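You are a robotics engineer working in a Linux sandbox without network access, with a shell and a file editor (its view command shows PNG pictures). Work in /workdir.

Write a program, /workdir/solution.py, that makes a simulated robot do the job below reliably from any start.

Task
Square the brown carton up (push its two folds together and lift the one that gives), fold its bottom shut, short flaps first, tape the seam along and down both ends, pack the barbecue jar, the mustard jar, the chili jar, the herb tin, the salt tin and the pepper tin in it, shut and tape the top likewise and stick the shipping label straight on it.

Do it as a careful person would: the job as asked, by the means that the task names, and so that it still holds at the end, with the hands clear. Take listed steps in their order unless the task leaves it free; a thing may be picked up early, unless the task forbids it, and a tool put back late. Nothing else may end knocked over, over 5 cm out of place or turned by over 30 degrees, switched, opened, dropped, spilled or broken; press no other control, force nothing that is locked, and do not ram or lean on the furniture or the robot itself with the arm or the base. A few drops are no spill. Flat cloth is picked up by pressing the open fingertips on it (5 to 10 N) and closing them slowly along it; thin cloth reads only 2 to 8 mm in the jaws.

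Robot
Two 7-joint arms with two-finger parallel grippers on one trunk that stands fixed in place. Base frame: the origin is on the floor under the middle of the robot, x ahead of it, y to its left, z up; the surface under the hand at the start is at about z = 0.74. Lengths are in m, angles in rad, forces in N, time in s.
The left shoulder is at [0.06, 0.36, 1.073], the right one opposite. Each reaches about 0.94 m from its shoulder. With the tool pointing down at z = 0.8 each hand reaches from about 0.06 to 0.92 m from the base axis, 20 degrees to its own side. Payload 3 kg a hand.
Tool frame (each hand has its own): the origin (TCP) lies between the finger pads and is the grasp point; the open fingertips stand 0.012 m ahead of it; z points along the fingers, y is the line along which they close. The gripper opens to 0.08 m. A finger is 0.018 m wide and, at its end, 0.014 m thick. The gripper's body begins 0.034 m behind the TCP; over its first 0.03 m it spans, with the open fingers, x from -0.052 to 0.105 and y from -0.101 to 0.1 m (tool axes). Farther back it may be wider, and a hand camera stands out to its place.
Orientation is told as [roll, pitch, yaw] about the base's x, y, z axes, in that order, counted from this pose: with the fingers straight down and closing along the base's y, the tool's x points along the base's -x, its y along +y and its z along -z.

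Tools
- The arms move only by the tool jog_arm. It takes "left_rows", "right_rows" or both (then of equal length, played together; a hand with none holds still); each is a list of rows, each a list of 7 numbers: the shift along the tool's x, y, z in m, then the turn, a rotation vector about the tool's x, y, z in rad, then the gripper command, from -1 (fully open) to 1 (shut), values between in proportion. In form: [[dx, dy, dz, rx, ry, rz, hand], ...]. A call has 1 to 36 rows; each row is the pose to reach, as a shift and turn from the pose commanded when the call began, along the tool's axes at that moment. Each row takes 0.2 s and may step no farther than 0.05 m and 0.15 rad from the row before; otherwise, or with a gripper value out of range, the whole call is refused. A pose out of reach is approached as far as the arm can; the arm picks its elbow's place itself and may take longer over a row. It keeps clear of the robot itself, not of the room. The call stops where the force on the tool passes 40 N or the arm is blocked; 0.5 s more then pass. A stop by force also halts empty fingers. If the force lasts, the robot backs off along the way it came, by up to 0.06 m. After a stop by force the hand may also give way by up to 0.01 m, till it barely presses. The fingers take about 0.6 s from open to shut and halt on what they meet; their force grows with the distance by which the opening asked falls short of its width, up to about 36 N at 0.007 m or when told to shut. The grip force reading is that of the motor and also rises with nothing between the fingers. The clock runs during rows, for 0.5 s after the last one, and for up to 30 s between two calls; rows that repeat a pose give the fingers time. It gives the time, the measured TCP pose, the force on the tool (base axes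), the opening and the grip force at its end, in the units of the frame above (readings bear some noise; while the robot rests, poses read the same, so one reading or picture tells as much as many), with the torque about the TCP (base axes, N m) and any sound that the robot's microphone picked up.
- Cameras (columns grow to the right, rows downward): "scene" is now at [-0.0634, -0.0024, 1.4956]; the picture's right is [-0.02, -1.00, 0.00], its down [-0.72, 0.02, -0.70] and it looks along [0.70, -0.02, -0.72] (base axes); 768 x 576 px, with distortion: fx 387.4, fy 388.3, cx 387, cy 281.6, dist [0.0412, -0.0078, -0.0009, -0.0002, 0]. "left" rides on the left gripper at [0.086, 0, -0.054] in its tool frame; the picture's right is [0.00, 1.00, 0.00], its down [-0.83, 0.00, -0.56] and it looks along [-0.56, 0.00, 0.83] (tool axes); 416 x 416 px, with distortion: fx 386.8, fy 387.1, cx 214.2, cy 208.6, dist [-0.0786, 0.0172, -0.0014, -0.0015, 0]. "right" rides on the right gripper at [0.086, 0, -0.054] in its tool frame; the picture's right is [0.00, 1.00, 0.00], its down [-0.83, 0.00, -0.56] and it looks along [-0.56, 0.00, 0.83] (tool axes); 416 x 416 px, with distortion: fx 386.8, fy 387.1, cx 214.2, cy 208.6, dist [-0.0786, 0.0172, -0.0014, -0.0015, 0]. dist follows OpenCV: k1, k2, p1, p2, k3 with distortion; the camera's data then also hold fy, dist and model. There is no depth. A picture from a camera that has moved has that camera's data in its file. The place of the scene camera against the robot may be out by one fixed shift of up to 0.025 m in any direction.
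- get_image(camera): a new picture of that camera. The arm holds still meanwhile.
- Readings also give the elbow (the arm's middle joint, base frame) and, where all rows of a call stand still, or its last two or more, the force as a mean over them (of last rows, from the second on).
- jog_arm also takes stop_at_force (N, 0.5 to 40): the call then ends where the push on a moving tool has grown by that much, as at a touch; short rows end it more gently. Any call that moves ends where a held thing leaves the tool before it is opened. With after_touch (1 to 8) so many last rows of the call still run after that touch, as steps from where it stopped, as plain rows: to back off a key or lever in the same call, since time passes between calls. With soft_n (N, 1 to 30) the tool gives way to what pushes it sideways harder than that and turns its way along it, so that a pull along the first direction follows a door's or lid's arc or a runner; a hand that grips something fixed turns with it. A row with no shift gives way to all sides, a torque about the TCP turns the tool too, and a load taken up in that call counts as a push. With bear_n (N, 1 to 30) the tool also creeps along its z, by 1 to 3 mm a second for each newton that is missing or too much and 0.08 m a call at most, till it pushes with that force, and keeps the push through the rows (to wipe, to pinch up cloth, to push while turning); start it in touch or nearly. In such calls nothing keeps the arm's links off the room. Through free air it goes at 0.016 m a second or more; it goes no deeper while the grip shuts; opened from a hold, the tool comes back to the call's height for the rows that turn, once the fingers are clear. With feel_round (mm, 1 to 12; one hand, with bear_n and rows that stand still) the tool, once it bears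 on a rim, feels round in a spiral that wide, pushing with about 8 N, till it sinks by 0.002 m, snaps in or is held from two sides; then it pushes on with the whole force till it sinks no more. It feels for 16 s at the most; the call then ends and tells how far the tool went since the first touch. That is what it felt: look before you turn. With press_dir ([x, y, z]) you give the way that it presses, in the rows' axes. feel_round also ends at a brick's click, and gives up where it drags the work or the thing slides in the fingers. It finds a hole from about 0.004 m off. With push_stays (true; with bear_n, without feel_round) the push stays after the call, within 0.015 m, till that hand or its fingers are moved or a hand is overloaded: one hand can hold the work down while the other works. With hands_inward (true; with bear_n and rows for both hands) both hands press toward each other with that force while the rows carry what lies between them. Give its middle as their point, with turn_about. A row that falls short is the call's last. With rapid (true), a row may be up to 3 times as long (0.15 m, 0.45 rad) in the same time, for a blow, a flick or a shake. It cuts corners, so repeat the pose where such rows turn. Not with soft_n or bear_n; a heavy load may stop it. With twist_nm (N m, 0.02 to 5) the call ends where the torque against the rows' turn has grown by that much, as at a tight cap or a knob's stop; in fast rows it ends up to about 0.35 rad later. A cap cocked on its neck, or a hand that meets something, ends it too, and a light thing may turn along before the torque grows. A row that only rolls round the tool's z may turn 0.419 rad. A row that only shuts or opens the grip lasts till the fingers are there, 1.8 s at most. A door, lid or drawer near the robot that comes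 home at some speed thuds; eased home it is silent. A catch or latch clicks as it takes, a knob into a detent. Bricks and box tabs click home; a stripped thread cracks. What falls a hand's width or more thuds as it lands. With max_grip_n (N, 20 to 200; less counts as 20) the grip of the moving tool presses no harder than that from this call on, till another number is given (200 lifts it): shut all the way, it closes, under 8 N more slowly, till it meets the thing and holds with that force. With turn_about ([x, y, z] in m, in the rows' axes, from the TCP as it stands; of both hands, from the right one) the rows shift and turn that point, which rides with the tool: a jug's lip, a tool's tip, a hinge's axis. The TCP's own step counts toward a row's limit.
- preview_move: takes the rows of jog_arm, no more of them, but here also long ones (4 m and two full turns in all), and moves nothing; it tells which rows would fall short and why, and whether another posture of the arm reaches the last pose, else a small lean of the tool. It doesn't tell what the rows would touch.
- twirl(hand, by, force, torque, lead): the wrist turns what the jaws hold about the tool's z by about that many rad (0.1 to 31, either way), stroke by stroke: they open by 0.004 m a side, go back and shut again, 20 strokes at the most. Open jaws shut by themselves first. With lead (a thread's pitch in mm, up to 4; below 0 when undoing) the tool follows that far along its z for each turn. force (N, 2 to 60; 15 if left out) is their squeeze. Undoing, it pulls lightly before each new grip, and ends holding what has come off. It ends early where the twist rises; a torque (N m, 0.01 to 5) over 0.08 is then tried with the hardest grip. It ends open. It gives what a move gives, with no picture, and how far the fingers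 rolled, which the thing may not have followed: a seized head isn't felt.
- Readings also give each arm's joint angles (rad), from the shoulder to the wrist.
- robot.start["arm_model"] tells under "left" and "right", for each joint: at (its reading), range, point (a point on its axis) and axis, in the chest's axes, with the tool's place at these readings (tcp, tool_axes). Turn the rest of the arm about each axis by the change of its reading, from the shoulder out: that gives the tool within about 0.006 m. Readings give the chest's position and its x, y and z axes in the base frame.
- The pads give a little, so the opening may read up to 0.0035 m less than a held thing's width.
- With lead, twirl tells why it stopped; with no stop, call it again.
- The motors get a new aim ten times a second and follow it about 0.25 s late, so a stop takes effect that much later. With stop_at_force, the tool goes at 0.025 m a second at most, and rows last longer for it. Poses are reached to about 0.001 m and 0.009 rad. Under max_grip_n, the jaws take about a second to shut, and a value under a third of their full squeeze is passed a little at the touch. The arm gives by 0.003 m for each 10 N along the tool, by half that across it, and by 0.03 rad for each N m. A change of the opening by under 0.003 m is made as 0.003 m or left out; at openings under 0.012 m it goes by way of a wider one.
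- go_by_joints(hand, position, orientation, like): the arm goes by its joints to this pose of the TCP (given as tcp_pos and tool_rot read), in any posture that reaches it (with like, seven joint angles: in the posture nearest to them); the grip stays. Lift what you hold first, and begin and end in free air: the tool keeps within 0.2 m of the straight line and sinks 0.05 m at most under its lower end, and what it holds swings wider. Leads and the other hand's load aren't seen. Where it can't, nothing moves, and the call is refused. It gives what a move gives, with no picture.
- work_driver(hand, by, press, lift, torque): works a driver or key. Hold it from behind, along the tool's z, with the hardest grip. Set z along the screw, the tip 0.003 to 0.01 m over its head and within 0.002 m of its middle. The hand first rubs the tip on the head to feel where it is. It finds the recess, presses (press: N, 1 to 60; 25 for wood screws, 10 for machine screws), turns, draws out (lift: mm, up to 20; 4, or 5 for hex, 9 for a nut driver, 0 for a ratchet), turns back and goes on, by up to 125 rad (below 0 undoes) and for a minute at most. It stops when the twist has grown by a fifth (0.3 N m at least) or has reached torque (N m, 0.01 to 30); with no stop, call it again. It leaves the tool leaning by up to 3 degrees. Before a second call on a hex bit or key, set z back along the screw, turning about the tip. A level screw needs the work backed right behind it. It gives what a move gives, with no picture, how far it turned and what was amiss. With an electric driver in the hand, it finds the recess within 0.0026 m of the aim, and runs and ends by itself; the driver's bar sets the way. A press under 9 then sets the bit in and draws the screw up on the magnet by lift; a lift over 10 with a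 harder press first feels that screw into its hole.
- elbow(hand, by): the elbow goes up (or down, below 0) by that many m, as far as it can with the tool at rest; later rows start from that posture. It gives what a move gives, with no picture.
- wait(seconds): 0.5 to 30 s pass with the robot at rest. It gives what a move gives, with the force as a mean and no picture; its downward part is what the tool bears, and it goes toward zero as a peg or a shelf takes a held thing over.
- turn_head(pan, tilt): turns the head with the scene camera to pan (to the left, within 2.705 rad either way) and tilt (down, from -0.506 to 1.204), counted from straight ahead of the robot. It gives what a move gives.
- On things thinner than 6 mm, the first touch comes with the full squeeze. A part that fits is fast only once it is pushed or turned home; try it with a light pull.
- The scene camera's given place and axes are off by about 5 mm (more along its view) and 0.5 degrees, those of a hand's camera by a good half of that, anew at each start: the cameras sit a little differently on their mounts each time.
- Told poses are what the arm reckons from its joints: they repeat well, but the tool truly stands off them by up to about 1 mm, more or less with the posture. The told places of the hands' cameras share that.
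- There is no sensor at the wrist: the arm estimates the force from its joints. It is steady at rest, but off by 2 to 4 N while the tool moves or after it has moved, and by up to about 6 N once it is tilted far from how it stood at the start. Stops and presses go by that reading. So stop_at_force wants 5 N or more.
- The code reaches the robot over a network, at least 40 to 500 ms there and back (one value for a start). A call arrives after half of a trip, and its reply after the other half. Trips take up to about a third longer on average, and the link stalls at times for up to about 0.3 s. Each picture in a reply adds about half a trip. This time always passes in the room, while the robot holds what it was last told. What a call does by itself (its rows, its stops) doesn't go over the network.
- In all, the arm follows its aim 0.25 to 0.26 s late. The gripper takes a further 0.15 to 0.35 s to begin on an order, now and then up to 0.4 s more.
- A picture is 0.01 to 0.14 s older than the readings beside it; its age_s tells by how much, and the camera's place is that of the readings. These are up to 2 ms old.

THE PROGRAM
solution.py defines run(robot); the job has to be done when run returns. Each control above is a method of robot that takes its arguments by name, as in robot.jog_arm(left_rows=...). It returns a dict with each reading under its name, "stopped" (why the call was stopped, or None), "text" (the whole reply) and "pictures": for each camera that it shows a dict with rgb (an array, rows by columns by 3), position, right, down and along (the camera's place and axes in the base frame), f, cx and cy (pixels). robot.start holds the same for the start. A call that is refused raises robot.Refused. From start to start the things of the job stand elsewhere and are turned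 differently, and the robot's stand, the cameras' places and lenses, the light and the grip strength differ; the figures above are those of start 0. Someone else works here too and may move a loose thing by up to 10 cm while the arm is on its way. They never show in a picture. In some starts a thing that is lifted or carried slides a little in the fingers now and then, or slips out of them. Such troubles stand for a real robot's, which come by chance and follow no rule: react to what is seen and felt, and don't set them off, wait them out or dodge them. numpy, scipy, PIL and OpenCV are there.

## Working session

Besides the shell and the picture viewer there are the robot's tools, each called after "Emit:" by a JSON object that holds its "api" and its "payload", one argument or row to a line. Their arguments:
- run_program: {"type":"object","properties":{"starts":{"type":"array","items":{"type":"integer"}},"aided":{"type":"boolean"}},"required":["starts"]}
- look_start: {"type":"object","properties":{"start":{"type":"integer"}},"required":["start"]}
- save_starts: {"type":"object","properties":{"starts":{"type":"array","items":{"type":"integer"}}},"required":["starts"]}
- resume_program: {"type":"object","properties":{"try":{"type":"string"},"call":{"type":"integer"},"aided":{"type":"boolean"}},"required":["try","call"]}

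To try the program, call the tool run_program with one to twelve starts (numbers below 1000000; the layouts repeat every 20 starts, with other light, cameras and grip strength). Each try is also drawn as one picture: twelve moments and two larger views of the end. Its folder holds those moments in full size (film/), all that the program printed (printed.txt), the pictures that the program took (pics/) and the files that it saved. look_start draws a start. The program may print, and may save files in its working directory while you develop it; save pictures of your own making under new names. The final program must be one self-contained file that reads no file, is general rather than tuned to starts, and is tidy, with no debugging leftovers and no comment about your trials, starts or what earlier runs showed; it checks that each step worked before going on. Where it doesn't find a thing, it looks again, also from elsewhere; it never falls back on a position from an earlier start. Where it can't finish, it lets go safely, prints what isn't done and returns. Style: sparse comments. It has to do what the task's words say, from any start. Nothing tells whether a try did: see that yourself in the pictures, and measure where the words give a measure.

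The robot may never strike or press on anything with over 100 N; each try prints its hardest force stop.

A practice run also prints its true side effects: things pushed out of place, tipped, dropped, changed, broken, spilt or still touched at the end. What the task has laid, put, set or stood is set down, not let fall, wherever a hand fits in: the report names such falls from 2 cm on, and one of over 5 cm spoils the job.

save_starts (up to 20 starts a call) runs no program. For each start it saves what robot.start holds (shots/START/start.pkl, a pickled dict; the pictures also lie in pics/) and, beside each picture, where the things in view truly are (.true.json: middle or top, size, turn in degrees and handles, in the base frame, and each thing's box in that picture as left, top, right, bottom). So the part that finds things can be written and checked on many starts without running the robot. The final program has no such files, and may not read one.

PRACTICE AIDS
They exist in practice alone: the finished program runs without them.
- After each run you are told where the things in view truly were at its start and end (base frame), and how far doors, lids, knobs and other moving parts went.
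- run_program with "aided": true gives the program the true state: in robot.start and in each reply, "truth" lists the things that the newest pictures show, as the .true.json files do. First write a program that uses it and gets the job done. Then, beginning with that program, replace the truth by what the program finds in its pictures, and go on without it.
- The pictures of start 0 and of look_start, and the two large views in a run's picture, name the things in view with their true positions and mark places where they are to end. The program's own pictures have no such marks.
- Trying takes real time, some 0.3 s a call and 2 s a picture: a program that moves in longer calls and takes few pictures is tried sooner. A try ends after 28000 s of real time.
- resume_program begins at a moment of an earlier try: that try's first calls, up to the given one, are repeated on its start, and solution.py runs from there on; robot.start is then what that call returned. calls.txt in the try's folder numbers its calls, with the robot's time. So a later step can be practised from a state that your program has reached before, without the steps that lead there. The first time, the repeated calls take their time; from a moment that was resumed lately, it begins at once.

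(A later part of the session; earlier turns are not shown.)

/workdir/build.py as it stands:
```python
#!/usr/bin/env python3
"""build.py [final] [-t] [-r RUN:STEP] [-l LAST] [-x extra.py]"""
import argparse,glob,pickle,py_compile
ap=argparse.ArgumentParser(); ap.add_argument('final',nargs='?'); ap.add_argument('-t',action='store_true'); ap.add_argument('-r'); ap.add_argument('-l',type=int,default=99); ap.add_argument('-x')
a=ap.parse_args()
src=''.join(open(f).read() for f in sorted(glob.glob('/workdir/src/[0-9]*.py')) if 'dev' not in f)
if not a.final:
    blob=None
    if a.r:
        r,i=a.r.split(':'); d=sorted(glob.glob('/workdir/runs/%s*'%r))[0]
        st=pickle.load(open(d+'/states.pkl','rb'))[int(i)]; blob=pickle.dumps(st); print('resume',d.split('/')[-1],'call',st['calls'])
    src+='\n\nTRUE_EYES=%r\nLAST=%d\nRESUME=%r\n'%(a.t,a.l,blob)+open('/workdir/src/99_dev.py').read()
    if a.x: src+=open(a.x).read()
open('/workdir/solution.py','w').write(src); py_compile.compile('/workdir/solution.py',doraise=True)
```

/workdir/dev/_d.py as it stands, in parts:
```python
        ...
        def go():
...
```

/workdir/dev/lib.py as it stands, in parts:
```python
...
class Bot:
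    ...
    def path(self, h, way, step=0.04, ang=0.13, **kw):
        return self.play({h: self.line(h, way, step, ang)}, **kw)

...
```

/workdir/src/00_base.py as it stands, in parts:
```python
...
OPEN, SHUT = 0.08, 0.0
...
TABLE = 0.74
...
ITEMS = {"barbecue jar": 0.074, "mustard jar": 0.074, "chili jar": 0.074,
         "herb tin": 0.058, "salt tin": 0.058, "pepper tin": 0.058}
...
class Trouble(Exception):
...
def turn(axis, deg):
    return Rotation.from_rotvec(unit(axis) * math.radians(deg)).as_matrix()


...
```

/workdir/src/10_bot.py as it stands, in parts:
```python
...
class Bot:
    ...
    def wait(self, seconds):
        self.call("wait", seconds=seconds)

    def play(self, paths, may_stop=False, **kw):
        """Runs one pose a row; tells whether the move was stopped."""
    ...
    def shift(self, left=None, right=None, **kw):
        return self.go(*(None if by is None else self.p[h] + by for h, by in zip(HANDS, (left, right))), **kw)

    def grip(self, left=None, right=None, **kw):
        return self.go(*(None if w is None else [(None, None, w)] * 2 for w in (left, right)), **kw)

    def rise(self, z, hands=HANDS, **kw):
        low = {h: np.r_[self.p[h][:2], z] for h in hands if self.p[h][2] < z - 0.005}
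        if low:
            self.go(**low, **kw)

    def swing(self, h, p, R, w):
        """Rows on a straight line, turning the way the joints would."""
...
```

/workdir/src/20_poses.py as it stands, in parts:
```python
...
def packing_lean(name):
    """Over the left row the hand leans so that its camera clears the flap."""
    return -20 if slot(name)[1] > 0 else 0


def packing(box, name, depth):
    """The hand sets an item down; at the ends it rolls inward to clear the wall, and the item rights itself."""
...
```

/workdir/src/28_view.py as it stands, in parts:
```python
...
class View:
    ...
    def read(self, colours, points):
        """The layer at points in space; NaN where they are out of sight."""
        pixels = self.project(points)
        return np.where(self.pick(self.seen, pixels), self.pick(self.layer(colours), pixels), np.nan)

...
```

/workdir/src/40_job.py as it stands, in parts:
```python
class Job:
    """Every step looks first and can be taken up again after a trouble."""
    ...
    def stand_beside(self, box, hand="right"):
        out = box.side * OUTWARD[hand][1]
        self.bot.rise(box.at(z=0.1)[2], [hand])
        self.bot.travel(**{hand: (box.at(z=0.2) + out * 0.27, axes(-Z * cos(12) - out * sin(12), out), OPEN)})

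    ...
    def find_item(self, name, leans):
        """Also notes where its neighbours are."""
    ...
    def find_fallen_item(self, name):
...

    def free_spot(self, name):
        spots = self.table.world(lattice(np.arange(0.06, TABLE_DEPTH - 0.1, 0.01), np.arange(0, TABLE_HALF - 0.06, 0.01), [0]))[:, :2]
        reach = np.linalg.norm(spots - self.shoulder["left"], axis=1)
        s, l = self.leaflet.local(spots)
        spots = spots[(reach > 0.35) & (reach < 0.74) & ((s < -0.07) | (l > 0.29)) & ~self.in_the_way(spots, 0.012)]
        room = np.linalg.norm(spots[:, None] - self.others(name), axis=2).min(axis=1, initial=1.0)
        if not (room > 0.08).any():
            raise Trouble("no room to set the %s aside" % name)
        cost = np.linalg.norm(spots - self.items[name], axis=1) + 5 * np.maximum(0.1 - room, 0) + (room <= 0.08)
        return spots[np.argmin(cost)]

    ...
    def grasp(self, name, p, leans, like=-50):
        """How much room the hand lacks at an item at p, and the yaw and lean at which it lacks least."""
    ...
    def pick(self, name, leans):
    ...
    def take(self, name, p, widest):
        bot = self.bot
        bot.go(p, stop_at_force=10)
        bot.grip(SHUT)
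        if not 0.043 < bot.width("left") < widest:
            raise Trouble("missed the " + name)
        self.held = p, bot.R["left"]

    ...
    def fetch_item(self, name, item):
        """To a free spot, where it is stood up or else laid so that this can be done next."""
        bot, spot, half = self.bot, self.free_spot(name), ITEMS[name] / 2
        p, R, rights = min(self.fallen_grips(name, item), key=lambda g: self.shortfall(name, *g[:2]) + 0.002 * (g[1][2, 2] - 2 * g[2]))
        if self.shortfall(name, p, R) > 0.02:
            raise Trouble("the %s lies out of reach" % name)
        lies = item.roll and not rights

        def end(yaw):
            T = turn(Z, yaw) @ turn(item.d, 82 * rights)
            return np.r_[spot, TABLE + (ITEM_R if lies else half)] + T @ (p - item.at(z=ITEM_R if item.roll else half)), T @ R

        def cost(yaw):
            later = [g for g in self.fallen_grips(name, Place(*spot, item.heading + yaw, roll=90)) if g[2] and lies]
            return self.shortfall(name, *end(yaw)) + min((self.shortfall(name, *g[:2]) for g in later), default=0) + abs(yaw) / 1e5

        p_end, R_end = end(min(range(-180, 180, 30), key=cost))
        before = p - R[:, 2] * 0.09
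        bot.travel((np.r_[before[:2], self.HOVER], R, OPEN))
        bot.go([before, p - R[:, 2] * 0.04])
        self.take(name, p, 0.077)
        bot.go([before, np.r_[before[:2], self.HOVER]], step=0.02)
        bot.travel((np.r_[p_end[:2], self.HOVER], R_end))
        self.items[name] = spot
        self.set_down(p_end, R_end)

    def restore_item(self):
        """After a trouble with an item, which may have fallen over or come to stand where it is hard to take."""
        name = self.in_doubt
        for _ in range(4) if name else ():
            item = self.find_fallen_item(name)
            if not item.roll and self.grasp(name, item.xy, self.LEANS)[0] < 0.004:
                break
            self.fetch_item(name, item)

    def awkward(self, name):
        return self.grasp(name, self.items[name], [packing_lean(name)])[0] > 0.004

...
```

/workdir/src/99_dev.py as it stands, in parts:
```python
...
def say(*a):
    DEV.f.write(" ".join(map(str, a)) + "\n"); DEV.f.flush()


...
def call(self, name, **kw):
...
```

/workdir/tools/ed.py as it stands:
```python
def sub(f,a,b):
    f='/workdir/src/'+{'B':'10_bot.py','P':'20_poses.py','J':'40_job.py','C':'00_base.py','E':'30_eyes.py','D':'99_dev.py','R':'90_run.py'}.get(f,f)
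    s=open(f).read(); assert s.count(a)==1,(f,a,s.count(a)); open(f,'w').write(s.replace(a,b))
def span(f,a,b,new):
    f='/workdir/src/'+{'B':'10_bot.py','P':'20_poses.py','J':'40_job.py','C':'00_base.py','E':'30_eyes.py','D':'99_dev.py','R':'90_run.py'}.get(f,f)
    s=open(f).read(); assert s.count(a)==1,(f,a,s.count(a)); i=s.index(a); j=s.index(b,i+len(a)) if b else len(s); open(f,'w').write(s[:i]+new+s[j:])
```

```bash
cd /workdir && cat src/35_tape.py src/99_dev.py dev/lay_items.py dev/gun_drop.py tools/drop.sh tools/sum.sh tools/ed.py
```

```text
class TapeRun:
    """One strip: up the far wall, back along the seam and down the near wall.

    A key is (s, z, rise, force, facing): the roller's place, the handle's rise, the push and the degrees by
    which the pressed face's normal is turned from up. The faces are placed by the force that they give."""

    END = HALF_L + CARD
    TAIL = 0.046

    def __init__(self, bot, box):
        self.bot, self.box = bot, box
        self.proud = {90: 0.0, 0: 0.0, -90: 0.0}
        self.key = self.free = self.width = None

    def normal(self, facing):
        return Z * cos(facing) + self.box.d * sin(facing)

    def give(self, rise, facing):
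        lever = np.cross(gun_pose(self.box, 0, 0, rise)[0] - self.box.at(), self.normal(facing))
        return 0.0004 + 0.0004 * abs(sin(facing)) + 0.03 * norm(lever) ** 2

    def pose(self, s, z, rise, force, facing):
        s += np.interp(s, [-0.1, 0.1], [-self.proud[-90], self.proud[90]])
        return moved(gun_pose(self.box, s, z + self.proud[0], rise), -self.normal(facing) * force * self.give(rise, facing))

    def roll(self, *keys):
        self.bot.play({"right": [self.pose(*k) for k in blend([self.key, *keys], (0.008, 0.006, 3, 2, 23))]})
        self.key = keys[-1]

    def felt(self):
        return (self.bot.force("right") - self.free) @ self.normal(self.key[4])

    def pried(self):
        return self.bot.width("right") - self.width

    def push(self, more):
        _, _, rise, _, facing = self.key
        self.proud[facing] -= np.clip(more * self.give(rise, facing), -0.005, 0.005)
        self.roll(self.key)

    def settle(self, slack=1.8):
        """To the key's force, or to less where the handle pries the grip open."""
        eased = False
        for _ in range(7):
            lack = (self.key[3] if self.pried() < 0.0003 else 6) - self.felt()
            if abs(lack) < slack or (lack > 0 and self.pried() > 0.0015):
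                return
            if eased and lack > 0:  # friction makes the reading jump when the arm turns back
                return self.push(0.5 * lack)
            self.push(0.8 * lack)
            eased = lack < 0
        raise Trouble("the roller doesn't find the carton")

    def catch(self):
        """Pushes harder till the tape is heard to take."""
        for _ in range(9):
            if self.bot.heard("rip") or self.pried() > 0.0005 or self.felt() > 8:
                return
            self.push(1.2)
        raise Trouble("the roller doesn't find the carton")

    def start(self):
        bot, wall = self.bot, self.END + ROLLER_R
        self.key = (wall + 0.012, -self.TAIL, 88, 0, 90)
        bot.travel(right=self.pose(wall + 0.012, 0.03, 85, 0, 90))
        bot.settle("right", 0.0, 1)  # turns the shoulder out of the handle's way
        bot.go(right=self.pose(*self.key), step=0.02)
        self.free, self.width, bot.sounds = bot.force("right"), bot.width("right"), ""
        self.roll((wall, -self.TAIL, 90, 5, 90))
        self.catch()
        if self.pried() < 0.0003 and self.felt() < 7:
            self.push(1.2)
        self.roll((wall, -0.018, 90, 5, 90))
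        self.catch()
        self.roll((wall, -0.002, 90, 5, 90), (wall - 0.01, ROLLER_R + 0.002, 88, 0, 45), (self.END - 0.009, ROLLER_R + 0.002, 84, 0, 0))
        self.free = np.r_[self.free[:2], min(self.free[2], bot.force("right")[2])]
        self.roll((self.END - 0.009, ROLLER_R, 84, 8, 0))
        self.settle()
        self.roll((self.END - 0.03, ROLLER_R, 80, 8, 0))
        self.settle()
        if not bot.heard("rip"):
            raise Trouble("the tape doesn't take")

    def along(self):
        for s, rise in ((0.085, 58), (0.02, 48), (-0.05, 44), (0.015 - self.END, 42)):
            self.roll((s, ROLLER_R, rise, 8, 0))
            self.settle()

    def finish(self):
        """The roller comes off the edge before it presses again; it would wedge on it otherwise."""
        bot, wall = self.bot, -self.END - ROLLER_R
        self.roll((-self.END, ROLLER_R, 38, 8, 0), (wall - 0.003, 0.002, 30, 0, -45), (wall - 0.006, -0.012, 25, 0, -90))
        self.free = bot.force("right")
        for z, force in ((-0.012, 6), (-0.03, 6.5), (-self.TAIL, 6.5)):
            self.roll((wall, z, 23, force, -90))
            self.settle()
        bot.heard("snap")
        for rise in (46, 52, 57, 62):
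            self.roll((wall, -self.TAIL, rise, 5, -90))
            if bot.heard("snap"):
                break


# ---- practice overlay ----
import pickle, traceback, types, copy
DEV = types.SimpleNamespace(calls=0, truth={}, log=[], shots=[], step="", f=None, scores=[], share=0)
np.set_printoptions(precision=3, suppress=True, linewidth=220)


def say(*a):
    DEV.f.write(" ".join(map(str, a)) + "\n"); DEV.f.flush()


_call = Bot.call
def call(self, name, **kw):
    DEV.calls += 1
    rep = _call(self, name, **kw)
    if name == "get_image":
        for t in rep.get("truth") or []:
            DEV.truth[t["name"]] = dict(t, call=DEV.calls)
        pic = {k: v for k, v in rep["pictures"][kw["camera"]].items()}
        DEV.shots.append(dict(step=DEV.step, call=DEV.calls, cam=kw["camera"], pic=pic, truth=rep.get("truth"),
                              read={k: v for k, v in self.last.items() if k.startswith(("left_", "right_"))}))
        return rep
    fr = [f for f in traceback.extract_stack() if f.filename == __file__ or "solution" in f.filename]
    where = ">".join("%s:%d" % (f.name, f.lineno) for f in fr if f.name in Job.__dict__)[-40:]
    line = "%4d %6.1f %-40s" % (DEV.calls, self.last["clock"], where)
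    for h in HANDS:
        if h + "_rows" in kw or kw.get("hand") == h or name == "wait":
            line += " | %s %s F%s w%.4f q%s" % (h[0], self.pos(h), np.round(self.force(h)).astype(int), self.width(h), np.round(self.joints(h), 1))
    extra = [l for l in rep["text"].splitlines() if not l.startswith(("left_", "right_", "clock", "chest", "head", "stops so far")) and "joints allow" not in l]
    say(line.replace("  ", " "), *(" >> " + e[:170] for e in extra))
    return rep
Bot.call = call


def tr(name):
    return DEV.truth.get(name)


def true_flaps():
    return " ".join("%s=%g" % ("".join(w[0] for w in n.split()[2:]), t["now"]) for n, t in sorted(DEV.truth.items()) if "now" in t and DEV.calls - t["call"] < 2 and abs(t["now"]) > 1.5 and abs(t["now"] - 90) > 1.5)


def true_place(kind, guess, args):
    kind = kind.replace("dropped_", "").replace("fallen_", "")
    fresh = lambda n: tr(n) if tr(n) and DEV.calls - tr(n)["call"] < 2 else None
    t = fresh({"gun": "red tape gun", "label": "shipping label", "leaflet": "leaflet", "item": guess}.get(kind, "brown carton inside")) if kind != "table" else None
    if not t:
        return None
    if kind == "flat":
        h = t["yaw"] + 90; return Place(*Place(*t["top"][:2], h).at(0.045, -0.085)[:2], h)
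    if kind == "tube":
        h = t["yaw"] + 90; return Place(*Place(*t["top"][:2], h).at(0.045)[:2], h)
    if kind == "box":
        return Place(*t["top"][:2], (t["yaw"] - guess.heading + 90) % 180 - 90 + guess.heading)
    if kind == "gun":
        return Place(*Place(*t["handles"][0][:2], t["yaw"]).at(0.0585)[:2], t["yaw"])
    if kind == "leaflet":
        return Place(*Place(*t["centre"][:2], t["yaw"] + 90).at(-0.075)[:2], t["yaw"] + 90)
    return Place(*t["centre"][:2], t["yaw"] + 90 if kind == "label" else 0)


_search, _locate, _fit = search, locate, fit
def search(*a, **k):
    r = _search(*a, **k); DEV.scores.append("S%.2f" % r[1]); return r
def locate(*a, **k):
    r = _locate(*a, **k); DEV.scores.append("L%.2f" % r[1]); return r
def fit(*a, **k):
    r = _fit(*a, **k); DEV.share = r[1]; return r


def watch(kind):
    plain = getattr(Eyes, kind)
    def finder(self, views, guess, *a, **k):
        DEV.scores = []
        f = plain(self, views, guess, *a, **k)
        t = true_place(kind, guess, a)
        if DEV.shots:
            for s in DEV.shots[-len(views):]:
                s.update(what=kind, guess=guess if isinstance(guess, str) else (guess.key(), guess.top, guess.flaps), shifts=copy.deepcopy(self.shifts), white=dict(self.white))
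        err = "" if not (f and t) else "err %d mm %.1f deg" % (f.gap(t) * 1000, (f.heading - t.heading + 90) % 180 - 90)
        bad = f and t and f.gap(t) > (0.005 if views[0].on_hand and kind != "tube" else 0.02)
        if f or kind != "item" or (t and len(a[0]) > 3000):
            say("   see", kind, guess if "item" in kind else "", np.array(f.key()) if f else "NONE", *DEV.scores[-2:], "%.2f" % DEV.share, err, "BAD" if bad else "",
                *((np.round(f.flaps), "|", true_flaps()) if f and kind == "box" else ()),
                *((f and f.roll, "|", {k: v for k, v in (tr(guess) or {}).items() if k in ("centre", "tilt", "call")}) if kind == "fallen_item" else ()),
                *((f and f.roll, "|", {k: v for k, v in (tr("red tape gun") or {}).items() if k in ("centre", "yaw", "tilt", "call")}) if kind == "dropped_gun" else ()))
        return f
    setattr(Eyes, kind, finder)
for kind in ("table", "flat", "tube", "box", "gun", "dropped_gun", "label", "leaflet", "item", "fallen_item"):
    watch(kind)

_taped = Eyes.taped
def taped(self, views, box, points):
    r = _taped(self, views, box, points); say("   see taped %.2f" % r); DEV.shots[-1]["what"] = DEV.shots[-2]["what"] = "tails"; return r
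Eyes.taped = taped

_print = print
def print(*a, **k):
    if "file" not in k:
        say("!!", *a); a = (" ".join(map(str, a))[:150],)
    _print(*a, **k)


def freeze(job):
    def plain(o):
        return {k: (("Place", v.x, v.y, v.heading, v.top, v.flaps) if isinstance(v, Place) else v) for k, v in vars(o).items() if k not in ("bot", "eyes", "robot", "arm", "last")}
    return pickle.dumps(dict(job=plain(job), eyes=plain(job.eyes), bot=plain(job.bot), arm={h: vars(a) for h, a in job.bot.arm.items()}, truth=DEV.truth, calls=DEV.calls))


def thaw(job, blob):
    d = pickle.loads(blob)
    for o, n in ((job, "job"), (job.eyes, "eyes"), (job.bot, "bot")):
        for k, v in d[n].items():
            if k == "shoulder":
                continue
            setattr(o, k, Place(*v[1:]) if isinstance(v, tuple) and len(v) == 6 and v[0] == "Place" else v)
    for h in HANDS:
        vars(job.bot.arm[h]).update(d["arm"][h])
    DEV.truth, DEV.calls = d["truth"], d["calls"]


def run(robot):
    DEV.f = open("log.txt", "w")
    if RESUME:
        robot.start.setdefault("arm_model", pickle.loads(RESUME)["model"])
        for k in ("chest position", "chest axes"):
            robot.start.setdefault(k, pickle.loads(RESUME)[k])
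    job = Job(robot)
    states, first = {}, 0
    keep = {"model": robot.start["arm_model"], **{k: robot.start[k] for k in ("chest position", "chest axes")}}
    if RESUME:
        d = pickle.loads(RESUME); first = d["index"]; thaw(job, d["state"])
    try:
        for i, (name, step) in enumerate(job.steps()):
            if i < first:
                continue
            states[i] = dict(index=i, state=freeze(job), calls=DEV.calls, **keep)
            if i > LAST:
                break
            DEV.step = name; say("=== %d %s (after call %d)" % (i, name, DEV.calls))
            if not job.attempt(name, step):
                raise Trouble("gave up")
        print("END", DEV.step)
    except Exception as e:
        say(traceback.format_exc()); print("FAILED in", DEV.step, repr(e)[:200])
        try:
            for c in ("scene", "left", "right"):
                job.bot.call("get_image", camera=c)
            say("   ", true_flaps())
        except Exception:
            pass
    pickle.dump(states, open("states.pkl", "wb"))
    for s in DEV.shots:
        s["pic"]["rgb"] = cv2.imencode(".png", np.asarray(s["pic"]["rgb"], np.uint8))[1].tobytes()
    pickle.dump(DEV.shots, open("shots.pkl", "wb"))


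def lay_all(self):
    bot = self.bot
    rng = np.random.default_rng(int(self.flat.x * 1e4))
    for name in sorted(self.items, key=lambda n: -self.items[n][1]):
        try:
            self.find_item(name, [0])
            self.pick(name, [0])
            p, R = bot.p["left"], bot.R["left"]
            bot.go(p + Z * 0.07)
            bot.go((p + Z * 0.03, R @ turn(Y, -60)), may_stop=True)
            bot.grip(0.07); self.held = None
            bot.wait(2)
            bot.shift(Z * 0.12, may_stop=True)
            for k in range(3):
                bot.travel((vec(p[0] - 0.02, p[1], TABLE + (0.22, 0.15, 0.15)[k]), down((0, -60, 70)[k] + rng.uniform(-15, 15)), 0.076))
                self.eyes.look("left"); DEV.shots[-1].update(what="lying", guess=name, shifts=copy.deepcopy(self.eyes.shifts), white=dict(self.eyes.white))
        except Trouble as t:
            print(name, t); self.let_go()
    self.park()
    self.eyes.look("scene"); DEV.shots[-1].update(what="lying", guess="all", shifts=copy.deepcopy(self.eyes.shifts), white=dict(self.eyes.white))
Job.clear_site = lay_all

# drops the gun at several points of its way and recovers it
DROPS=%s
def tape(self):
    bot=self.bot
    for kind,share in DROPS:
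        say("##### drop",kind,share)
        def go():
            self.recover_gun()
            self.stand_beside(self.box); self.park(["left"])
            self.take_gun()
            strip=TapeRun(bot,self.box); wall=strip.END+ROLLER_R
            if kind=="lift":
                bot.go(right=self.gun.at(z=share))
            elif kind=="stand":
                P=Place(*share); bot.travel(right=gun_pose(P,0,0.25,40)); bot.go(right=gun_pose(P,0,0.016,40),step=0.015); bot.grip(right=0.06); bot.wait(1); bot.shift(right=-P.side*0.07); bot.shift(right=Z*0.1)
            elif kind=="far":
                rows=bot.swing("right",*strip.pose(wall+0.012,0.03,85,0,90)); bot.play({"right":rows[:max(1,int(len(rows)*share))]})
            else:
                rows=bot.swing("right",*strip.pose(-0.16,0.06,60,0,-90)); bot.play({"right":rows[:max(1,int(len(rows)*share))]})
            bot.grip(right=0.05); bot.wait(2); bot.grip(right=SHUT)
            raise Trouble("injected")
        self.tried("drop",go); self.tried("let go",self.let_go)
        ok=self.attempt("tidy",self.tidy_gun)
        self.park(); self.eyes.look("scene"); t=tr("red tape gun"); say("##### result",ok,t and (t["centre"],t["yaw"],t.get("tilt")),"box",tr("brown carton inside")["top"])
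        if not ok: raise Trouble("stop")
Job.tape=tape
Job.attempt0=Job.attempt
def attempt(self,name,step):
    if name=="tape the bottom": step(); return True
    return self.attempt0(name,step)
Job.attempt=attempt
#!/bin/bash
# drop.sh RUN 'DROPS'
python3 -c "import sys;open('/workdir/dev/_d.py','w').write(open('/workdir/dev/gun_drop.py').read()%sys.argv[1])" "$2"
cd /workdir; ./build.py -r $1:6 -l 6 -x dev/_d.py
#!/bin/bash
# sum.sh RUN: troubles, bad sightings, tape sounds
for d in /workdir/runs/$1*/; do echo "-- $(basename $d) grip $(grep -m1 -o 'right_finger_force[^,]*' $d/log.txt) BAD $(grep BAD $d/log.txt | grep -v 'err [56] mm' | awk '{print $2}' | sort | uniq -c | tr -s ' \n' ' ') NONE $(grep NONE $d/log.txt | awk '{print $2}' | sort | uniq -c | tr -s ' \n' ' ') reseat $(grep -c 'reseat.*move_box' $d/log.txt)"; done
python3 /workdir/tools/tape.py $1
def sub(f,a,b):
    f='/workdir/src/'+{'B':'10_bot.py','P':'20_poses.py','J':'40_job.py','C':'00_base.py','E':'30_eyes.py','D':'99_dev.py','R':'90_run.py'}.get(f,f)
    s=open(f).read(); assert s.count(a)==1,(f,a,s.count(a)); open(f,'w').write(s.replace(a,b))
def span(f,a,b,new):
    f='/workdir/src/'+{'B':'10_bot.py','P':'20_poses.py','J':'40_job.py','C':'00_base.py','E':'30_eyes.py','D':'99_dev.py','R':'90_run.py'}.get(f,f)
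    s=open(f).read(); assert s.count(a)==1,(f,a,s.count(a)); i=s.index(a); j=s.index(b,i+len(a)) if b else len(s); open(f,'w').write(s[:i]+new+s[j:])
```

```bash
cd /workdir && ls runs | tail -14 && python3 - <<'E'
import sys; sys.path.insert(0,'tools')
from ed import *
span('J','    def restore_item(self):','    def awkward','''    def restore_item(self):
        """After a trouble with an item, which may have fallen over or come to stand where it is hard to take."""
        name = self.in_doubt
        for _ in range(4):
            item = name and self.find_fallen_item(name)
            if not item or (not item.roll and self.grasp(name, item.xy, self.LEANS)[0] < 0.004):
                return
            self.fetch_item(name, item)
        raise Trouble("the %s doesn't stand up" % name)

''')
E
cat > dev/item_drop.py <<'E'

# drops items on their way to the carton: name -> (share of the way, height or None, tilt)
DROPS=%s
_pack=Job.pack
def pack(self,name):
    bot=self.bot
    if name in DROPS:
        share,z,tilt=DROPS.pop(name); say("##### drop",name,share,z,tilt)
        leans=[packing_lean(name)]
        self.stand_beside(self.box); self.find_item(name,leans); self.pick(name,leans)
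        p,R=packing(self.box,name,self.GRASP_DEPTH)
        high=TABLE+0.17+ITEMS[name]
        bot.rise(high,["left"])
        rows=bot.swing("left",np.r_[p[:2],high],R,SHUT); bot.play({"left":rows[:max(1,int(len(rows)*share))]})
        if z: bot.go((np.r_[bot.p["left"][:2],TABLE+z],bot.R["left"]@turn(Y,tilt)),may_stop=True)
        bot.grip(0.07); bot.wait(1); bot.shift(Z*0.03); bot.grip(SHUT)
        raise Trouble("injected")
    _pack(self,name)
Job.pack=pack
E
cat > tools/idrop.sh <<'E'
#!/bin/bash
python3 -c "import sys;open('/workdir/dev/_d.py','w').write(open('/workdir/dev/item_drop.py').read()%sys.argv[1])" "$2"
cd /workdir; ./build.py ${1:+-r $1:10} -l 15 -x dev/_d.py
E
chmod +x tools/idrop.sh; tools/idrop.sh 086_start52 '{"barbecue jar":(0.1,0.12,-50),"mustard jar":(0.3,None,0),"chili jar":(0.15,0.12,50),"herb tin":(0.4,None,0),"salt tin":(0.1,0.1,-55),"pepper tin":(0.2,0.1,55)}'
```

```text
086_start27
086_start29
086_start31
086_start37
086_start40
086_start43
086_start45
086_start46
086_start52
086_start55
086_start58
087_start22
087_start43
087_start58
resume 086_start52 call 313
```

Emit:
{"api": "resume_program", "payload": {
  "try": "086_start52",
  "call": 313,
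  "aided": true
}}

```text
start 52: the program ran to its end; ended at 1161 s after 294 calls; force stops 0; side effects: mo mustard was dropped, not set down; mustard jar was let fall 17 cm into its place; picture: runs/088_start52/film.png
truly, at the start (base frame, m): brown carton middle [0.478, -0.029, 0.742], turned -83.0 degrees; barbecue jar middle [0.399, 0.165, 0.777], turned -96.0 degrees; brown carton inside top [0.434, -0.035, 0.828], turned -83.0 degrees; mustard jar middle [0.573, 0.185, 0.777], turned 144.0 degrees; chili jar middle [0.7, 0.163, 0.777], turned 31.0 degrees; herb tin middle [0.477, 0.249, 0.769], turned -91.0 degrees; salt tin middle [0.397, 0.329, 0.769], turned -130.0 degrees; pepper tin middle [0.691, 0.295, 0.769], turned 125.0 degrees; shipping label middle [0.642, -0.609, 0.815], turned -66.0 degrees; brown carton back wall middle [0.5, -0.198, 0.752], turned to 178.0 degrees (shut 90.0, open 0.0); brown carton back top flap middle [0.594, -0.185, 0.752], turned to 0.0 degrees (shut 90.0, open 0.0); brown carton back bottom flap middle [0.407, -0.21, 0.752], turned to 0.0 degrees (shut 90.0, open 0.0); brown carton front top flap middle [0.571, -0.017, 0.742], turned to 0.0 degrees (shut 90.0, open 0.0); brown carton left wall middle [0.474, 0.006, 0.749], turned to 2.0 degrees (shut 90.0, open 0.0); brown carton left top flap middle [0.563, 0.017, 0.749], turned to 0.0 degrees (shut 90.0, open 0.0); brown carton front bottom flap middle [0.385, -0.041, 0.742], turned to 0.0 degrees (shut 90.0, open 0.0)
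truly, at the end (base frame, m): brown carton middle [0.471, 0.023, 0.792], turned 31.0 degrees; barbecue jar middle [0.429, -0.05, 0.784], turned -123.0 degrees; brown carton inside top [0.516, -0.051, 0.748], turned 31.0 degrees; mustard jar middle [0.589, 0.3, 0.766], turned 157.0 degrees; chili jar middle [0.7, 0.163, 0.777], turned 31.0 degrees; herb tin middle [0.501, 0.348, 0.769], turned -88.0 degrees; salt tin middle [0.396, 0.328, 0.769], turned -130.0 degrees; pepper tin middle [0.71, 0.299, 0.769], turned 122.0 degrees; shipping label middle [0.642, -0.609, 0.815], turned -66.0 degrees; brown carton back top flap middle [0.586, -0.153, 0.865], turned to -59.4 degrees (shut 90.0, open 0.0); brown carton right top flap middle [0.656, 0.037, 0.857], turned to -65.7 degrees (shut 90.0, open 0.0); brown carton front top flap middle [0.451, 0.056, 0.864], turned to -60.6 degrees (shut 90.0, open 0.0); red tape gun middle [0.591, -0.385, 0.769], turned 1.0 degrees; brown carton back wall middle [0.567, -0.121, 0.792], turned to 92.2 degrees (shut 90.0, open 0.0); brown carton right wall middle [0.623, 0.015, 0.792], turned to 87.8 degrees (shut 90.0, open 0.0); brown carton left top flap middle [0.382, -0.135, 0.855], turned to -68.0 degrees (shut 90.0, open 0.0)
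truly, parts that move: brown carton back wall turns from 90 (shut) to 0 (open) degrees: 178 at the start, 47.4 to 178 on the way, 92.2 at the end; brown carton back top flap turns from 90 (shut) to 0 (open) degrees: 0 at the start, -109 to 2.2 on the way, -59.4 at the end; brown carton back bottom flap turns from 90 (shut) to 0 (open) degrees: 0 at the start, -109.2 to 90.3 on the way, 90 at the end; brown carton front top flap turns from 90 (shut) to 0 (open) degrees: 0 at the start, -111.4 to 2.6 on the way, -60.6 at the end; brown carton left wall turns from 90 (shut) to 0 (open) degrees: 2 at the start, 2 to 132.6 on the way, 87.8 at the end; brown carton left top flap turns from 90 (shut) to 0 (open) degrees: 0 at the start, -123.1 to 0 on the way, -68 at the end; brown carton front bottom flap turns from 90 (shut) to 0 (open) degrees: 0 at the start, -110.9 to 90.3 on the way, 90.1 at the end; brown carton left bottom flap turns from 90 (shut) to 0 (open) degrees: 0 at the start, -0.4 to 100.9 on the way, 89.8 at the end
pack the barbecue jar: injected
pack the mustard jar: injected
pack the mustard jar: the mustard jar doesn't stand up
pack the mustard jar: the mustard jar doesn't stand up
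pack the mustard jar: the mustard jar doesn't stand up
FAILED in pack the mustard jar Trouble('gave up')
```

```bash
cd /workdir && grep -n -E "####|fallen_item|!!|===" runs/088_start52/log.txt | cut -c1-220 | head -50
```

```text
1:=== 10 pack the barbecue jar (after call 313)
2:##### drop barbecue jar 0.1 0.12 -50
25:!! pack the barbecue jar: injected
32: 340 687.7 nd_fallen_item:1151>seek:1039>hover:1224 | l [0.394 0.455 0.96 ] F[-2 -1 0] w0.0764 q[-0.3 -0.4 -0.  2.8 -0.  0.7 -1.2]
33: 341 688.7 nd_fallen_item:1151>seek:1039>hover:1224 | l [0.394 0.456 0.96 ] F[-2 -1 0] w0.0764 q[-0.3 -0.4 -0.  2.8 -0.  0.7 -1.2]
34:   see fallen_item barbecue jar [ 0.415  0.395 42.155] L0.49 S0.34 0.34 err 1 mm 42.2 deg  90 | {'centre': [0.416, 0.394, 0.766], 'tilt': 90, 'call': 342}
47: 355 719.7 nd_fallen_item:1151>seek:1039>hover:1224 | l [0.395 0.455 0.959] F[-2 -1 -1] w0.0764 q[-0.1 -0.4 -0.2 2.8 -0.1 0.7 -1.1]
48: 356 721.3 nd_fallen_item:1151>seek:1039>hover:1224 | l [0.395 0.455 0.959] F[-2 -2 -1] w0.0764 q[-0.5 -0.4 0.2 2.8 0.1 0.7 -1.3]
49: 357 722.4 nd_fallen_item:1151>seek:1039>hover:1224 | l [0.394 0.455 0.961] F[-3 -1 -1] w0.0764 q[-0.5 -0.4 0.2 2.8 0.1 0.8 -1.3]
50:   see fallen_item barbecue jar [ 0.41   0.428 -0.201] L0.51 S0.22 0.22 err 2 mm -0.2 deg  0 | {'centre': [0.411, 0.426, 0.777], 'tilt': 0, 'call': 358}
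75:=== 11 pack the mustard jar (after call 380)
76:##### drop mustard jar 0.3 None 0
98:!! pack the mustard jar: injected
104: 405 795.8 nd_fallen_item:1151>seek:1039>hover:1224 | l [0.583 0.304 0.961] F[-1 -1 0] w0.0764 q[ 0.1 0.1 -0.  2.3 0.  0.8 -0.7]
105: 406 796.9 nd_fallen_item:1151>seek:1039>hover:1224 | l [0.583 0.304 0.959] F[-1 -1 1] w0.0764 q[ 0.1 0.1 -0.  2.3 0.  0.8 -0.7]
106:   see fallen_item mustard jar [  0.634   0.313 333.166] L0.74 S0.61 0.61 err 1 mm -26.8 deg  90 | {'centre': [0.633, 0.311, 0.766], 'tilt': 90, 'call': 407}
107: 408 798.8 nd_fallen_item:1151>seek:1039>hover:1224 | l [0.618 0.34 0.96 ] F[-2 -1 1] w0.0764 q[ 0.1 0.2 -0.1 2.2 0.  0.8 -0.9]
108: 409 800.1 nd_fallen_item:1151>seek:1039>hover:1224 | l [0.618 0.337 0.96 ] F[-2 -1 0] w0.0764 q[ 0.1 0.2 -0.1 2.2 0.  0.8 -0.9]
109:   see fallen_item mustard jar [  0.634   0.31  -24.725] L0.79 S0.72 0.72 err 1 mm -24.7 deg  90 | {'centre': [0.633, 0.311, 0.766], 'tilt': 90, 'call': 410}
122: 423 827.5 nd_fallen_item:1151>seek:1039>hover:1224 | l [0.572 0.325 0.96 ] F[-1 -1 0] w0.0760 q[ 0.2 0.1 -0.1 2.3 0.  0.8 -0.9]
123: 424 829.0 nd_fallen_item:1151>seek:1039>hover:1224 | l [0.574 0.325 0.96 ] F[-2 0 0] w0.0760 q[-0.1 0.1 0.1 2.3 -0.  0.8 -0.9]
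124: 425 830.1 nd_fallen_item:1151>seek:1039>hover:1224 | l [0.574 0.324 0.96 ] F[-1 0 -1] w0.0760 q[-0.1 0.1 0.1 2.3 -0.  0.8 -0.9]
125:   see fallen_item mustard jar [  0.588   0.298 -23.723] L0.82 S0.57 0.57 err 1 mm -23.7 deg  90 | {'centre': [0.587, 0.299, 0.766], 'tilt': 90, 'call': 426}
138: 439 856.8 nd_fallen_item:1151>seek:1039>hover:1224 | l [0.572 0.324 0.96 ] F[-2 -3 0] w0.0760 q[-0.1 0.1 0.2 2.3 -0.  0.8 -0.9]
139: 440 857.9 nd_fallen_item:1151>seek:1039>hover:1224 | l [0.573 0.323 0.96 ] F[-2 -3 1] w0.0760 q[-0.1 0.1 0.2 2.3 -0.  0.8 -0.9]
140:   see fallen_item mustard jar [  0.589   0.299 -24.26 ] L0.72 S0.65 0.62 err 1 mm -24.3 deg  90 | {'centre': [0.588, 0.3, 0.766], 'tilt': 90, 'call': 441}
153: 454 884.5 nd_fallen_item:1151>seek:1039>hover:1224 | l [0.573 0.324 0.96 ] F[-1 -2 -1] w0.0760 q[-0.1 0.1 0.2 2.3 -0.  0.8 -0.9]
154: 455 885.5 nd_fallen_item:1151>seek:1039>hover:1224 | l [0.574 0.324 0.96 ] F[-1 -2 0] w0.0760 q[-0.1 0.1 0.2 2.3 -0.  0.8 -0.9]
155:   see fallen_item mustard jar [  0.589   0.298 -22.982] L0.75 S0.54 0.53 err 2 mm -23.0 deg  90 | {'centre': [0.588, 0.299, 0.766], 'tilt': 90, 'call': 456}
168:!! pack the mustard jar: the mustard jar doesn't stand up
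175: 475 920.2 nd_fallen_item:1151>seek:1039>hover:1224 | l [0.573 0.325 0.96 ] F[-2 0 -1] w0.0760 q[-0.1 0.1 0.1 2.3 -0.  0.8 -0.9]
176: 476 921.2 nd_fallen_item:1151>seek:1039>hover:1224 | l [0.574 0.324 0.96 ] F[-2 -1 -1] w0.0760 q[-0.1 0.1 0.1 2.3 -0.  0.8 -0.9]
177:   see fallen_item mustard jar [  0.589   0.298 -22.907] L0.74 S0.58 0.57 err 1 mm -22.9 deg  90 | {'centre': [0.588, 0.299, 0.766], 'tilt': 90, 'call': 477}
190: 490 948.0 nd_fallen_item:1151>seek:1039>hover:1224 | l [0.573 0.325 0.96 ] F[-2 -1 0] w0.0760 q[-0.1 0.1 0.1 2.3 -0.  0.8 -0.9]
191: 491 949.0 nd_fallen_item:1151>seek:1039>hover:1224 | l [0.573 0.324 0.96 ] F[-2 -2 0] w0.0760 q[-0.1 0.1 0.1 2.3 -0.  0.8 -0.9]
192:   see fallen_item mustard jar [  0.59    0.297 335.805] L0.77 S0.62 0.62 err 1 mm -24.2 deg  90 | {'centre': [0.588, 0.298, 0.766], 'tilt': 90, 'call': 492}
205: 505 975.1 nd_fallen_item:1151>seek:1039>hover:1224 | l [0.573 0.324 0.96 ] F[-1 -1 0] w0.0760 q[-0.1 0.1 0.1 2.3 -0.  0.8 -0.9]
206: 506 976.2 nd_fallen_item:1151>seek:1039>hover:1224 | l [0.573 0.324 0.96 ] F[-1 -1 0] w0.0760 q[-0.1 0.1 0.1 2.3 -0.  0.8 -0.9]
207:   see fallen_item mustard jar [  0.588   0.3   -22.919] L0.73 S0.63 0.62 err 0 mm -22.9 deg  90 | {'centre': [0.588, 0.3, 0.766], 'tilt': 90, 'call': 507}
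220: 520 1003.3 nd_fallen_item:1151>seek:1039>hover:1224 | l [0.572 0.325 0.96 ] F[-2 -1 0] w0.0760 q[-0.1 0.1 0.1 2.3 -0.  0.8 -0.9]
221: 521 1004.4 nd_fallen_item:1151>seek:1039>hover:1224 | l [0.574 0.324 0.96 ] F[-2 -1 0] w0.0760 q[-0.1 0.1 0.1 2.3 -0.  0.8 -0.9]
222:   see fallen_item mustard jar [  0.59    0.298 335.881] L0.72 S0.60 0.60 err 1 mm -24.1 deg  90 | {'centre': [0.589, 0.299, 0.766], 'tilt': 90, 'call': 522}
235:!! pack the mustard jar: the mustard jar doesn't stand up
242: 541 1039.5 nd_fallen_item:1151>seek:1039>hover:1224 | l [0.573 0.325 0.96 ] F[-1 -2 -2] w0.0760 q[-0.  0.1 0.1 2.3 -0.  0.8 -0.9]
243: 542 1040.5 nd_fallen_item:1151>seek:1039>hover:1224 | l [0.574 0.324 0.96 ] F[-1 -2 -2] w0.0760 q[-0.  0.1 0.1 2.3 -0.  0.8 -0.9]
244:   see fallen_item mustard jar [  0.59    0.298 -22.021] L0.82 S0.58 0.58 err 2 mm -22.0 deg  90 | {'centre': [0.589, 0.3, 0.766], 'tilt': 90, 'call': 543}
257: 556 1067.8 nd_fallen_item:1151>seek:1039>hover:1224 | l [0.572 0.324 0.96 ] F[ 0 -1 0] w0.0760 q[-0.  0.1 0.1 2.3 -0.  0.8 -0.9]
258: 557 1068.9 nd_fallen_item:1151>seek:1039>hover:1224 | l [0.573 0.324 0.961] F[ 0 -1 0] w0.0760 q[-0.  0.1 0.1 2.3 -0.  0.8 -0.9]
259:   see fallen_item mustard jar [  0.587   0.297 -21.672] L0.75 S0.55 0.55 err 1 mm -21.7 deg  90 | {'centre': [0.587, 0.298, 0.766], 'tilt': 90, 'call': 558}
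272: 571 1096.3 nd_fallen_item:1151>seek:1039>hover:1224 | l [0.574 0.325 0.96 ] F[ 0 -2 -1] w0.0760 q[-0.1 0.1 0.1 2.3 -0.  0.8 -0.9]
```

View /workdir/runs/088_start52/film.png

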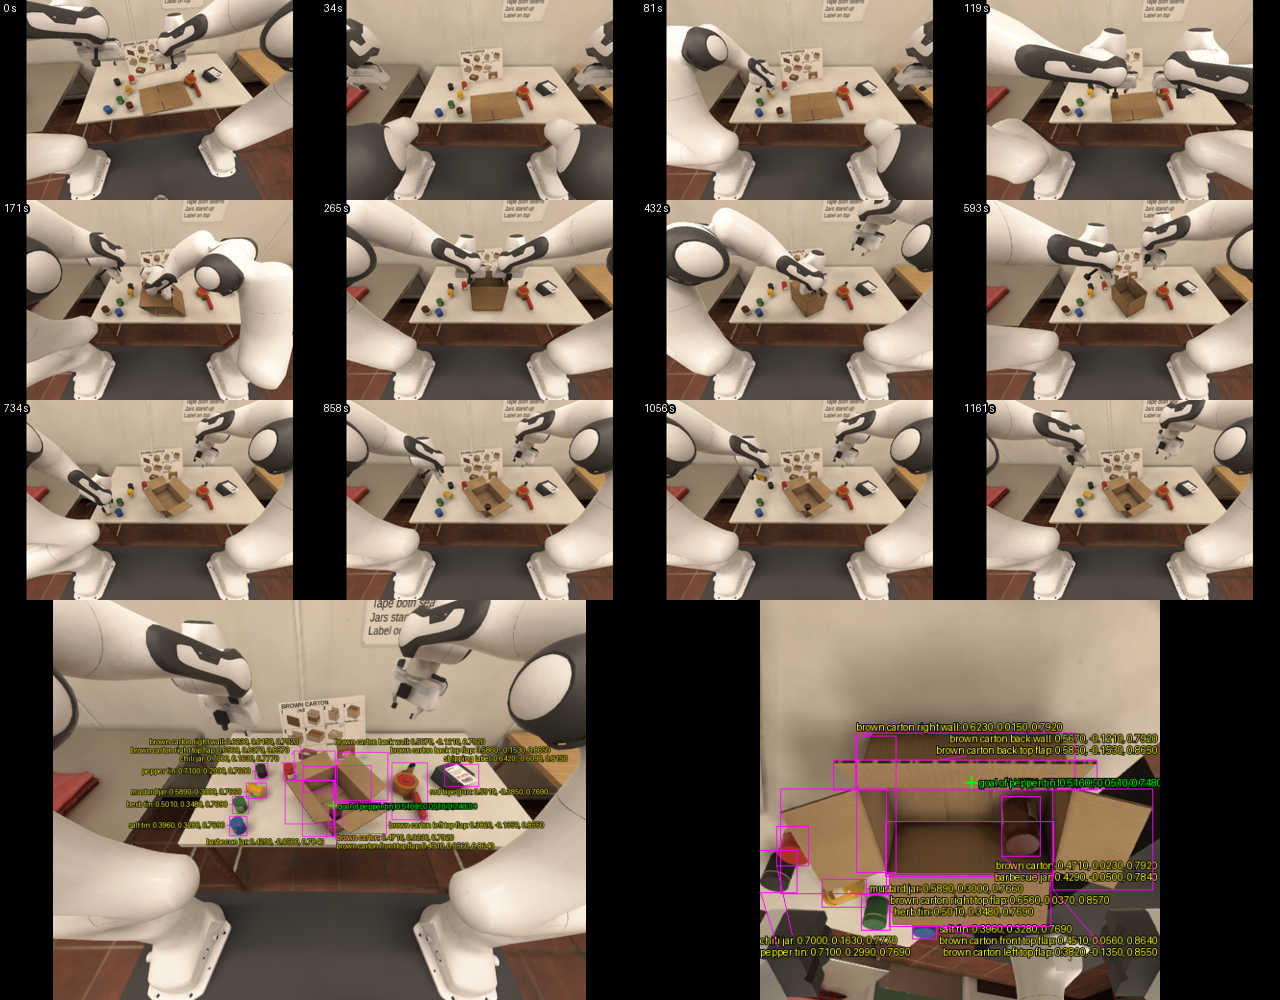

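```bash
cd /workdir && python3 - <<'E'
import sys; sys.path.insert(0,'tools')
from ed import *
sub('J','def free_spot(self, name):','def free_spot(self, name, wanted=0.1):')
sub('J','5 * np.maximum(0.1 - room, 0)','5 * np.maximum(wanted - room, 0)')
sub('J','self.bot, self.free_spot(name), ITEMS[name] / 2','self.bot, self.free_spot(name, 0.2), ITEMS[name] / 2')
E
tools/idrop.sh 086_start52 '{"barbecue jar":(0.1,0.12,-50),"mustard jar":(0.3,None,0),"chili jar":(0.15,0.12,50),"herb tin":(0.4,None,0),"salt tin":(0.1,0.1,-55),"pepper tin":(0.2,0.1,55)}'
cat > tools/isum.sh <<'E'
#!/bin/bash
for d in /workdir/runs/$1*/; do echo "-- $(basename $d)"; grep -E "####|see fallen_item|!!|Error" $d/log.txt | sed -E 's/see fallen_item//; s/L0\.[0-9]+ S[0-9.]+ //; s/, .call.*//; s/.centre.: //; s/ +/ /g' | cut -c1-130; done
E
chmod +x tools/isum.sh
```

```text
resume 086_start52 call 313
```

Emit:
{"api": "resume_program", "payload": {
  "try": "086_start52",
  "call": 313,
  "aided": true
}}

```text
start 52: the program ran to its end; ended at 1138 s after 300 calls; force stops 0; side effects: mo herb was dropped, not set down; herb tin was let fall 18 cm into its place; picture: runs/089_start52/film.png
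truly, at the start (base frame, m): brown carton middle [0.478, -0.029, 0.742], turned -83.0 degrees; barbecue jar middle [0.399, 0.165, 0.777], turned -96.0 degrees; brown carton inside top [0.434, -0.035, 0.828], turned -83.0 degrees; mustard jar middle [0.573, 0.185, 0.777], turned 144.0 degrees; chili jar middle [0.7, 0.163, 0.777], turned 31.0 degrees; herb tin middle [0.477, 0.249, 0.769], turned -91.0 degrees; salt tin middle [0.397, 0.329, 0.769], turned -130.0 degrees; pepper tin middle [0.691, 0.295, 0.769], turned 125.0 degrees; shipping label middle [0.642, -0.609, 0.815], turned -66.0 degrees; brown carton back wall middle [0.5, -0.198, 0.752], turned to 178.0 degrees (shut 90.0, open 0.0); brown carton back top flap middle [0.594, -0.185, 0.752], turned to 0.0 degrees (shut 90.0, open 0.0); brown carton back bottom flap middle [0.407, -0.21, 0.752], turned to 0.0 degrees (shut 90.0, open 0.0); brown carton front top flap middle [0.571, -0.017, 0.742], turned to 0.0 degrees (shut 90.0, open 0.0); brown carton left wall middle [0.474, 0.006, 0.749], turned to 2.0 degrees (shut 90.0, open 0.0); brown carton left top flap middle [0.563, 0.017, 0.749], turned to 0.0 degrees (shut 90.0, open 0.0); brown carton front bottom flap middle [0.385, -0.041, 0.742], turned to 0.0 degrees (shut 90.0, open 0.0)
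truly, at the end (base frame, m): brown carton middle [0.465, 0.018, 0.792], turned 32.0 degrees; barbecue jar middle [0.423, -0.052, 0.784], turned -89.0 degrees; brown carton inside top [0.51, -0.055, 0.748], turned 32.0 degrees; mustard jar middle [0.557, 0.03, 0.784], turned -17.0 degrees; chili jar middle [0.491, -0.013, 0.78], turned 46.0 degrees; herb tin middle [0.435, 0.092, 0.765], turned -34.0 degrees; salt tin middle [0.395, 0.328, 0.769], turned -130.0 degrees; pepper tin middle [0.721, 0.302, 0.769], turned 106.0 degrees; shipping label middle [0.642, -0.609, 0.815], turned -66.0 degrees; brown carton front top flap middle [0.445, 0.05, 0.864], turned to -60.5 degrees (shut 90.0, open 0.0); brown carton back top flap middle [0.581, -0.157, 0.865], turned to -59.2 degrees (shut 90.0, open 0.0); brown carton right top flap middle [0.649, 0.032, 0.857], turned to -65.7 degrees (shut 90.0, open 0.0); brown carton left top flap middle [0.376, -0.14, 0.855], turned to -67.9 degrees (shut 90.0, open 0.0); red tape gun middle [0.591, -0.385, 0.769], turned 1.0 degrees; brown carton right wall middle [0.617, 0.01, 0.792], turned to 87.8 degrees (shut 90.0, open 0.0); brown carton front bottom flap middle [0.488, -0.018, 0.742], turned to 90.0 degrees (shut 90.0, open 0.0)
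truly, parts that move: brown carton back wall turns from 90 (shut) to 0 (open) degrees: 178 at the start, 92.2 to 178 on the way, 92.2 at the end; brown carton back top flap turns from 90 (shut) to 0 (open) degrees: 0 at the start, -59.4 to 0 on the way, -59.2 at the end; brown carton back bottom flap turns from 90 (shut) to 0 (open) degrees: 0 at the start, 0 to 90 on the way, 90 at the end; brown carton front top flap turns from 90 (shut) to 0 (open) degrees: 0 at the start, -60.6 to 0 on the way, -60.5 at the end; brown carton left wall turns from 90 (shut) to 0 (open) degrees: 2 at the start, 2 to 87.8 on the way, 87.8 at the end; brown carton left top flap turns from 90 (shut) to 0 (open) degrees: 0 at the start, -68.1 to 0 on the way, -67.9 at the end; brown carton front bottom flap turns from 90 (shut) to 0 (open) degrees: 0 at the start, 0 to 90.1 on the way, 90 at the end; brown carton right top flap turns from 90 (shut) to 0 (open) degrees: -65.7 at the start, -99.8 to -65.7 on the way, -65.7 at the end
pack the barbecue jar: injected
pack the mustard jar: injected
pack the chili jar: injected
pack the herb tin: injected
pack the herb tin: the herb tin lies out of reach
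pack the herb tin: the herb tin lies out of reach
pack the herb tin: the herb tin lies out of reach
FAILED in pack the herb tin Trouble('gave up')
```

```bash
cd /workdir && tools/isum.sh 089; ls runs/089_start52/pics | tail -8
```

```text
-- 089_start52
##### drop barbecue jar 0.1 0.12 -50
!! pack the barbecue jar: injected
 barbecue jar [ 0.416 0.395 44.187] 0.33 err 1 mm 44.2 deg 90 | {[0.417, 0.394, 0.766], 'tilt': 90
 barbecue jar [ 0.643 0.476 -1.8 ] 0.26 err 3 mm -1.8 deg 0 | {[0.645, 0.474, 0.777], 'tilt': 0
##### drop mustard jar 0.3 None 0
!! pack the mustard jar: injected
 mustard jar [ 0.592 0.318 323.308] 0.64 err 2 mm -36.7 deg 90 | {[0.591, 0.316, 0.766], 'tilt': 90
 mustard jar [ 0.592 0.318 324.405] 0.76 err 2 mm -35.6 deg 90 | {[0.591, 0.316, 0.766], 'tilt': 90
 mustard jar [ 0.624 0.492 325.023] 0.56 err 2 mm -35.0 deg 90 | {[0.624, 0.49, 0.766], 'tilt': 90
 mustard jar [ 0.638 0.474 -0.98 ] 0.24 err 2 mm -1.0 deg 0 | {[0.639, 0.472, 0.777], 'tilt': 0
##### drop chili jar 0.15 0.12 50
!! pack the chili jar: injected
 chili jar [ 0.676 0.139 151.309] 0.51 err 0 mm -28.7 deg 90 | {[0.675, 0.139, 0.766], 'tilt': 90
 chili jar [ 0.784 0.478 181.65 ] 0.34 err 1 mm 1.7 deg 90 | {[0.783, 0.477, 0.766], 'tilt': 90
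 chili jar [ 0.786 0.476 151.332] S0.84 S0.82 0.82 err 1 mm -28.7 deg 90 | {[0.786, 0.475, 0.766], 'tilt': 90
 chili jar [ 0.78 0.485 -0.203] 0.20 err 3 mm -0.2 deg 0 | {[0.782, 0.482, 0.777], 'tilt': 0
##### drop herb tin 0.4 None 0
!! pack the herb tin: injected
 herb tin NONE 0.00 None | {[0.435, 0.092, 0.765], 'tilt': 89
 herb tin [ 0.414 0.072 122.358] 0.24 err 29 mm -57.6 deg BAD 90 | {[0.435, 0.092, 0.765], 'tilt': 89
 herb tin [ 0.439 0.09 149.008] 0.51 err 4 mm -31.0 deg 90 | {[0.435, 0.092, 0.765], 'tilt': 89
!! pack the herb tin: the herb tin lies out of reach
 herb tin [ 0.437 0.089 141.291] 0.38 err 3 mm -38.7 deg 90 | {[0.435, 0.092, 0.765], 'tilt': 89
!! pack the herb tin: the herb tin lies out of reach
 herb tin [ 0.437 0.089 140.208] 0.36 err 3 mm -39.8 deg 90 | {[0.435, 0.092, 0.765], 'tilt': 89
!! pack the herb tin: the herb tin lies out of reach
!! FAILED in pack the herb tin Trouble('gave up')
665_left.json
665_left.png
670_scene.json
670_scene.png
671_left.json
671_left.png
672_right.json
672_right.png
```

```bash
cd /workdir && python3 -c "
from PIL import Image
a=Image.open('runs/089_start52/pics/665_left.png'); b=Image.open('runs/089_start52/pics/670_scene.png').crop((200,160,560,400)).resize((624,416))
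c=Image.new('RGB',(1040,416)); c.paste(a,(0,0)); c.paste(b,(416,0)); c.save('v/a.png')"
```

```text
(no output)
```

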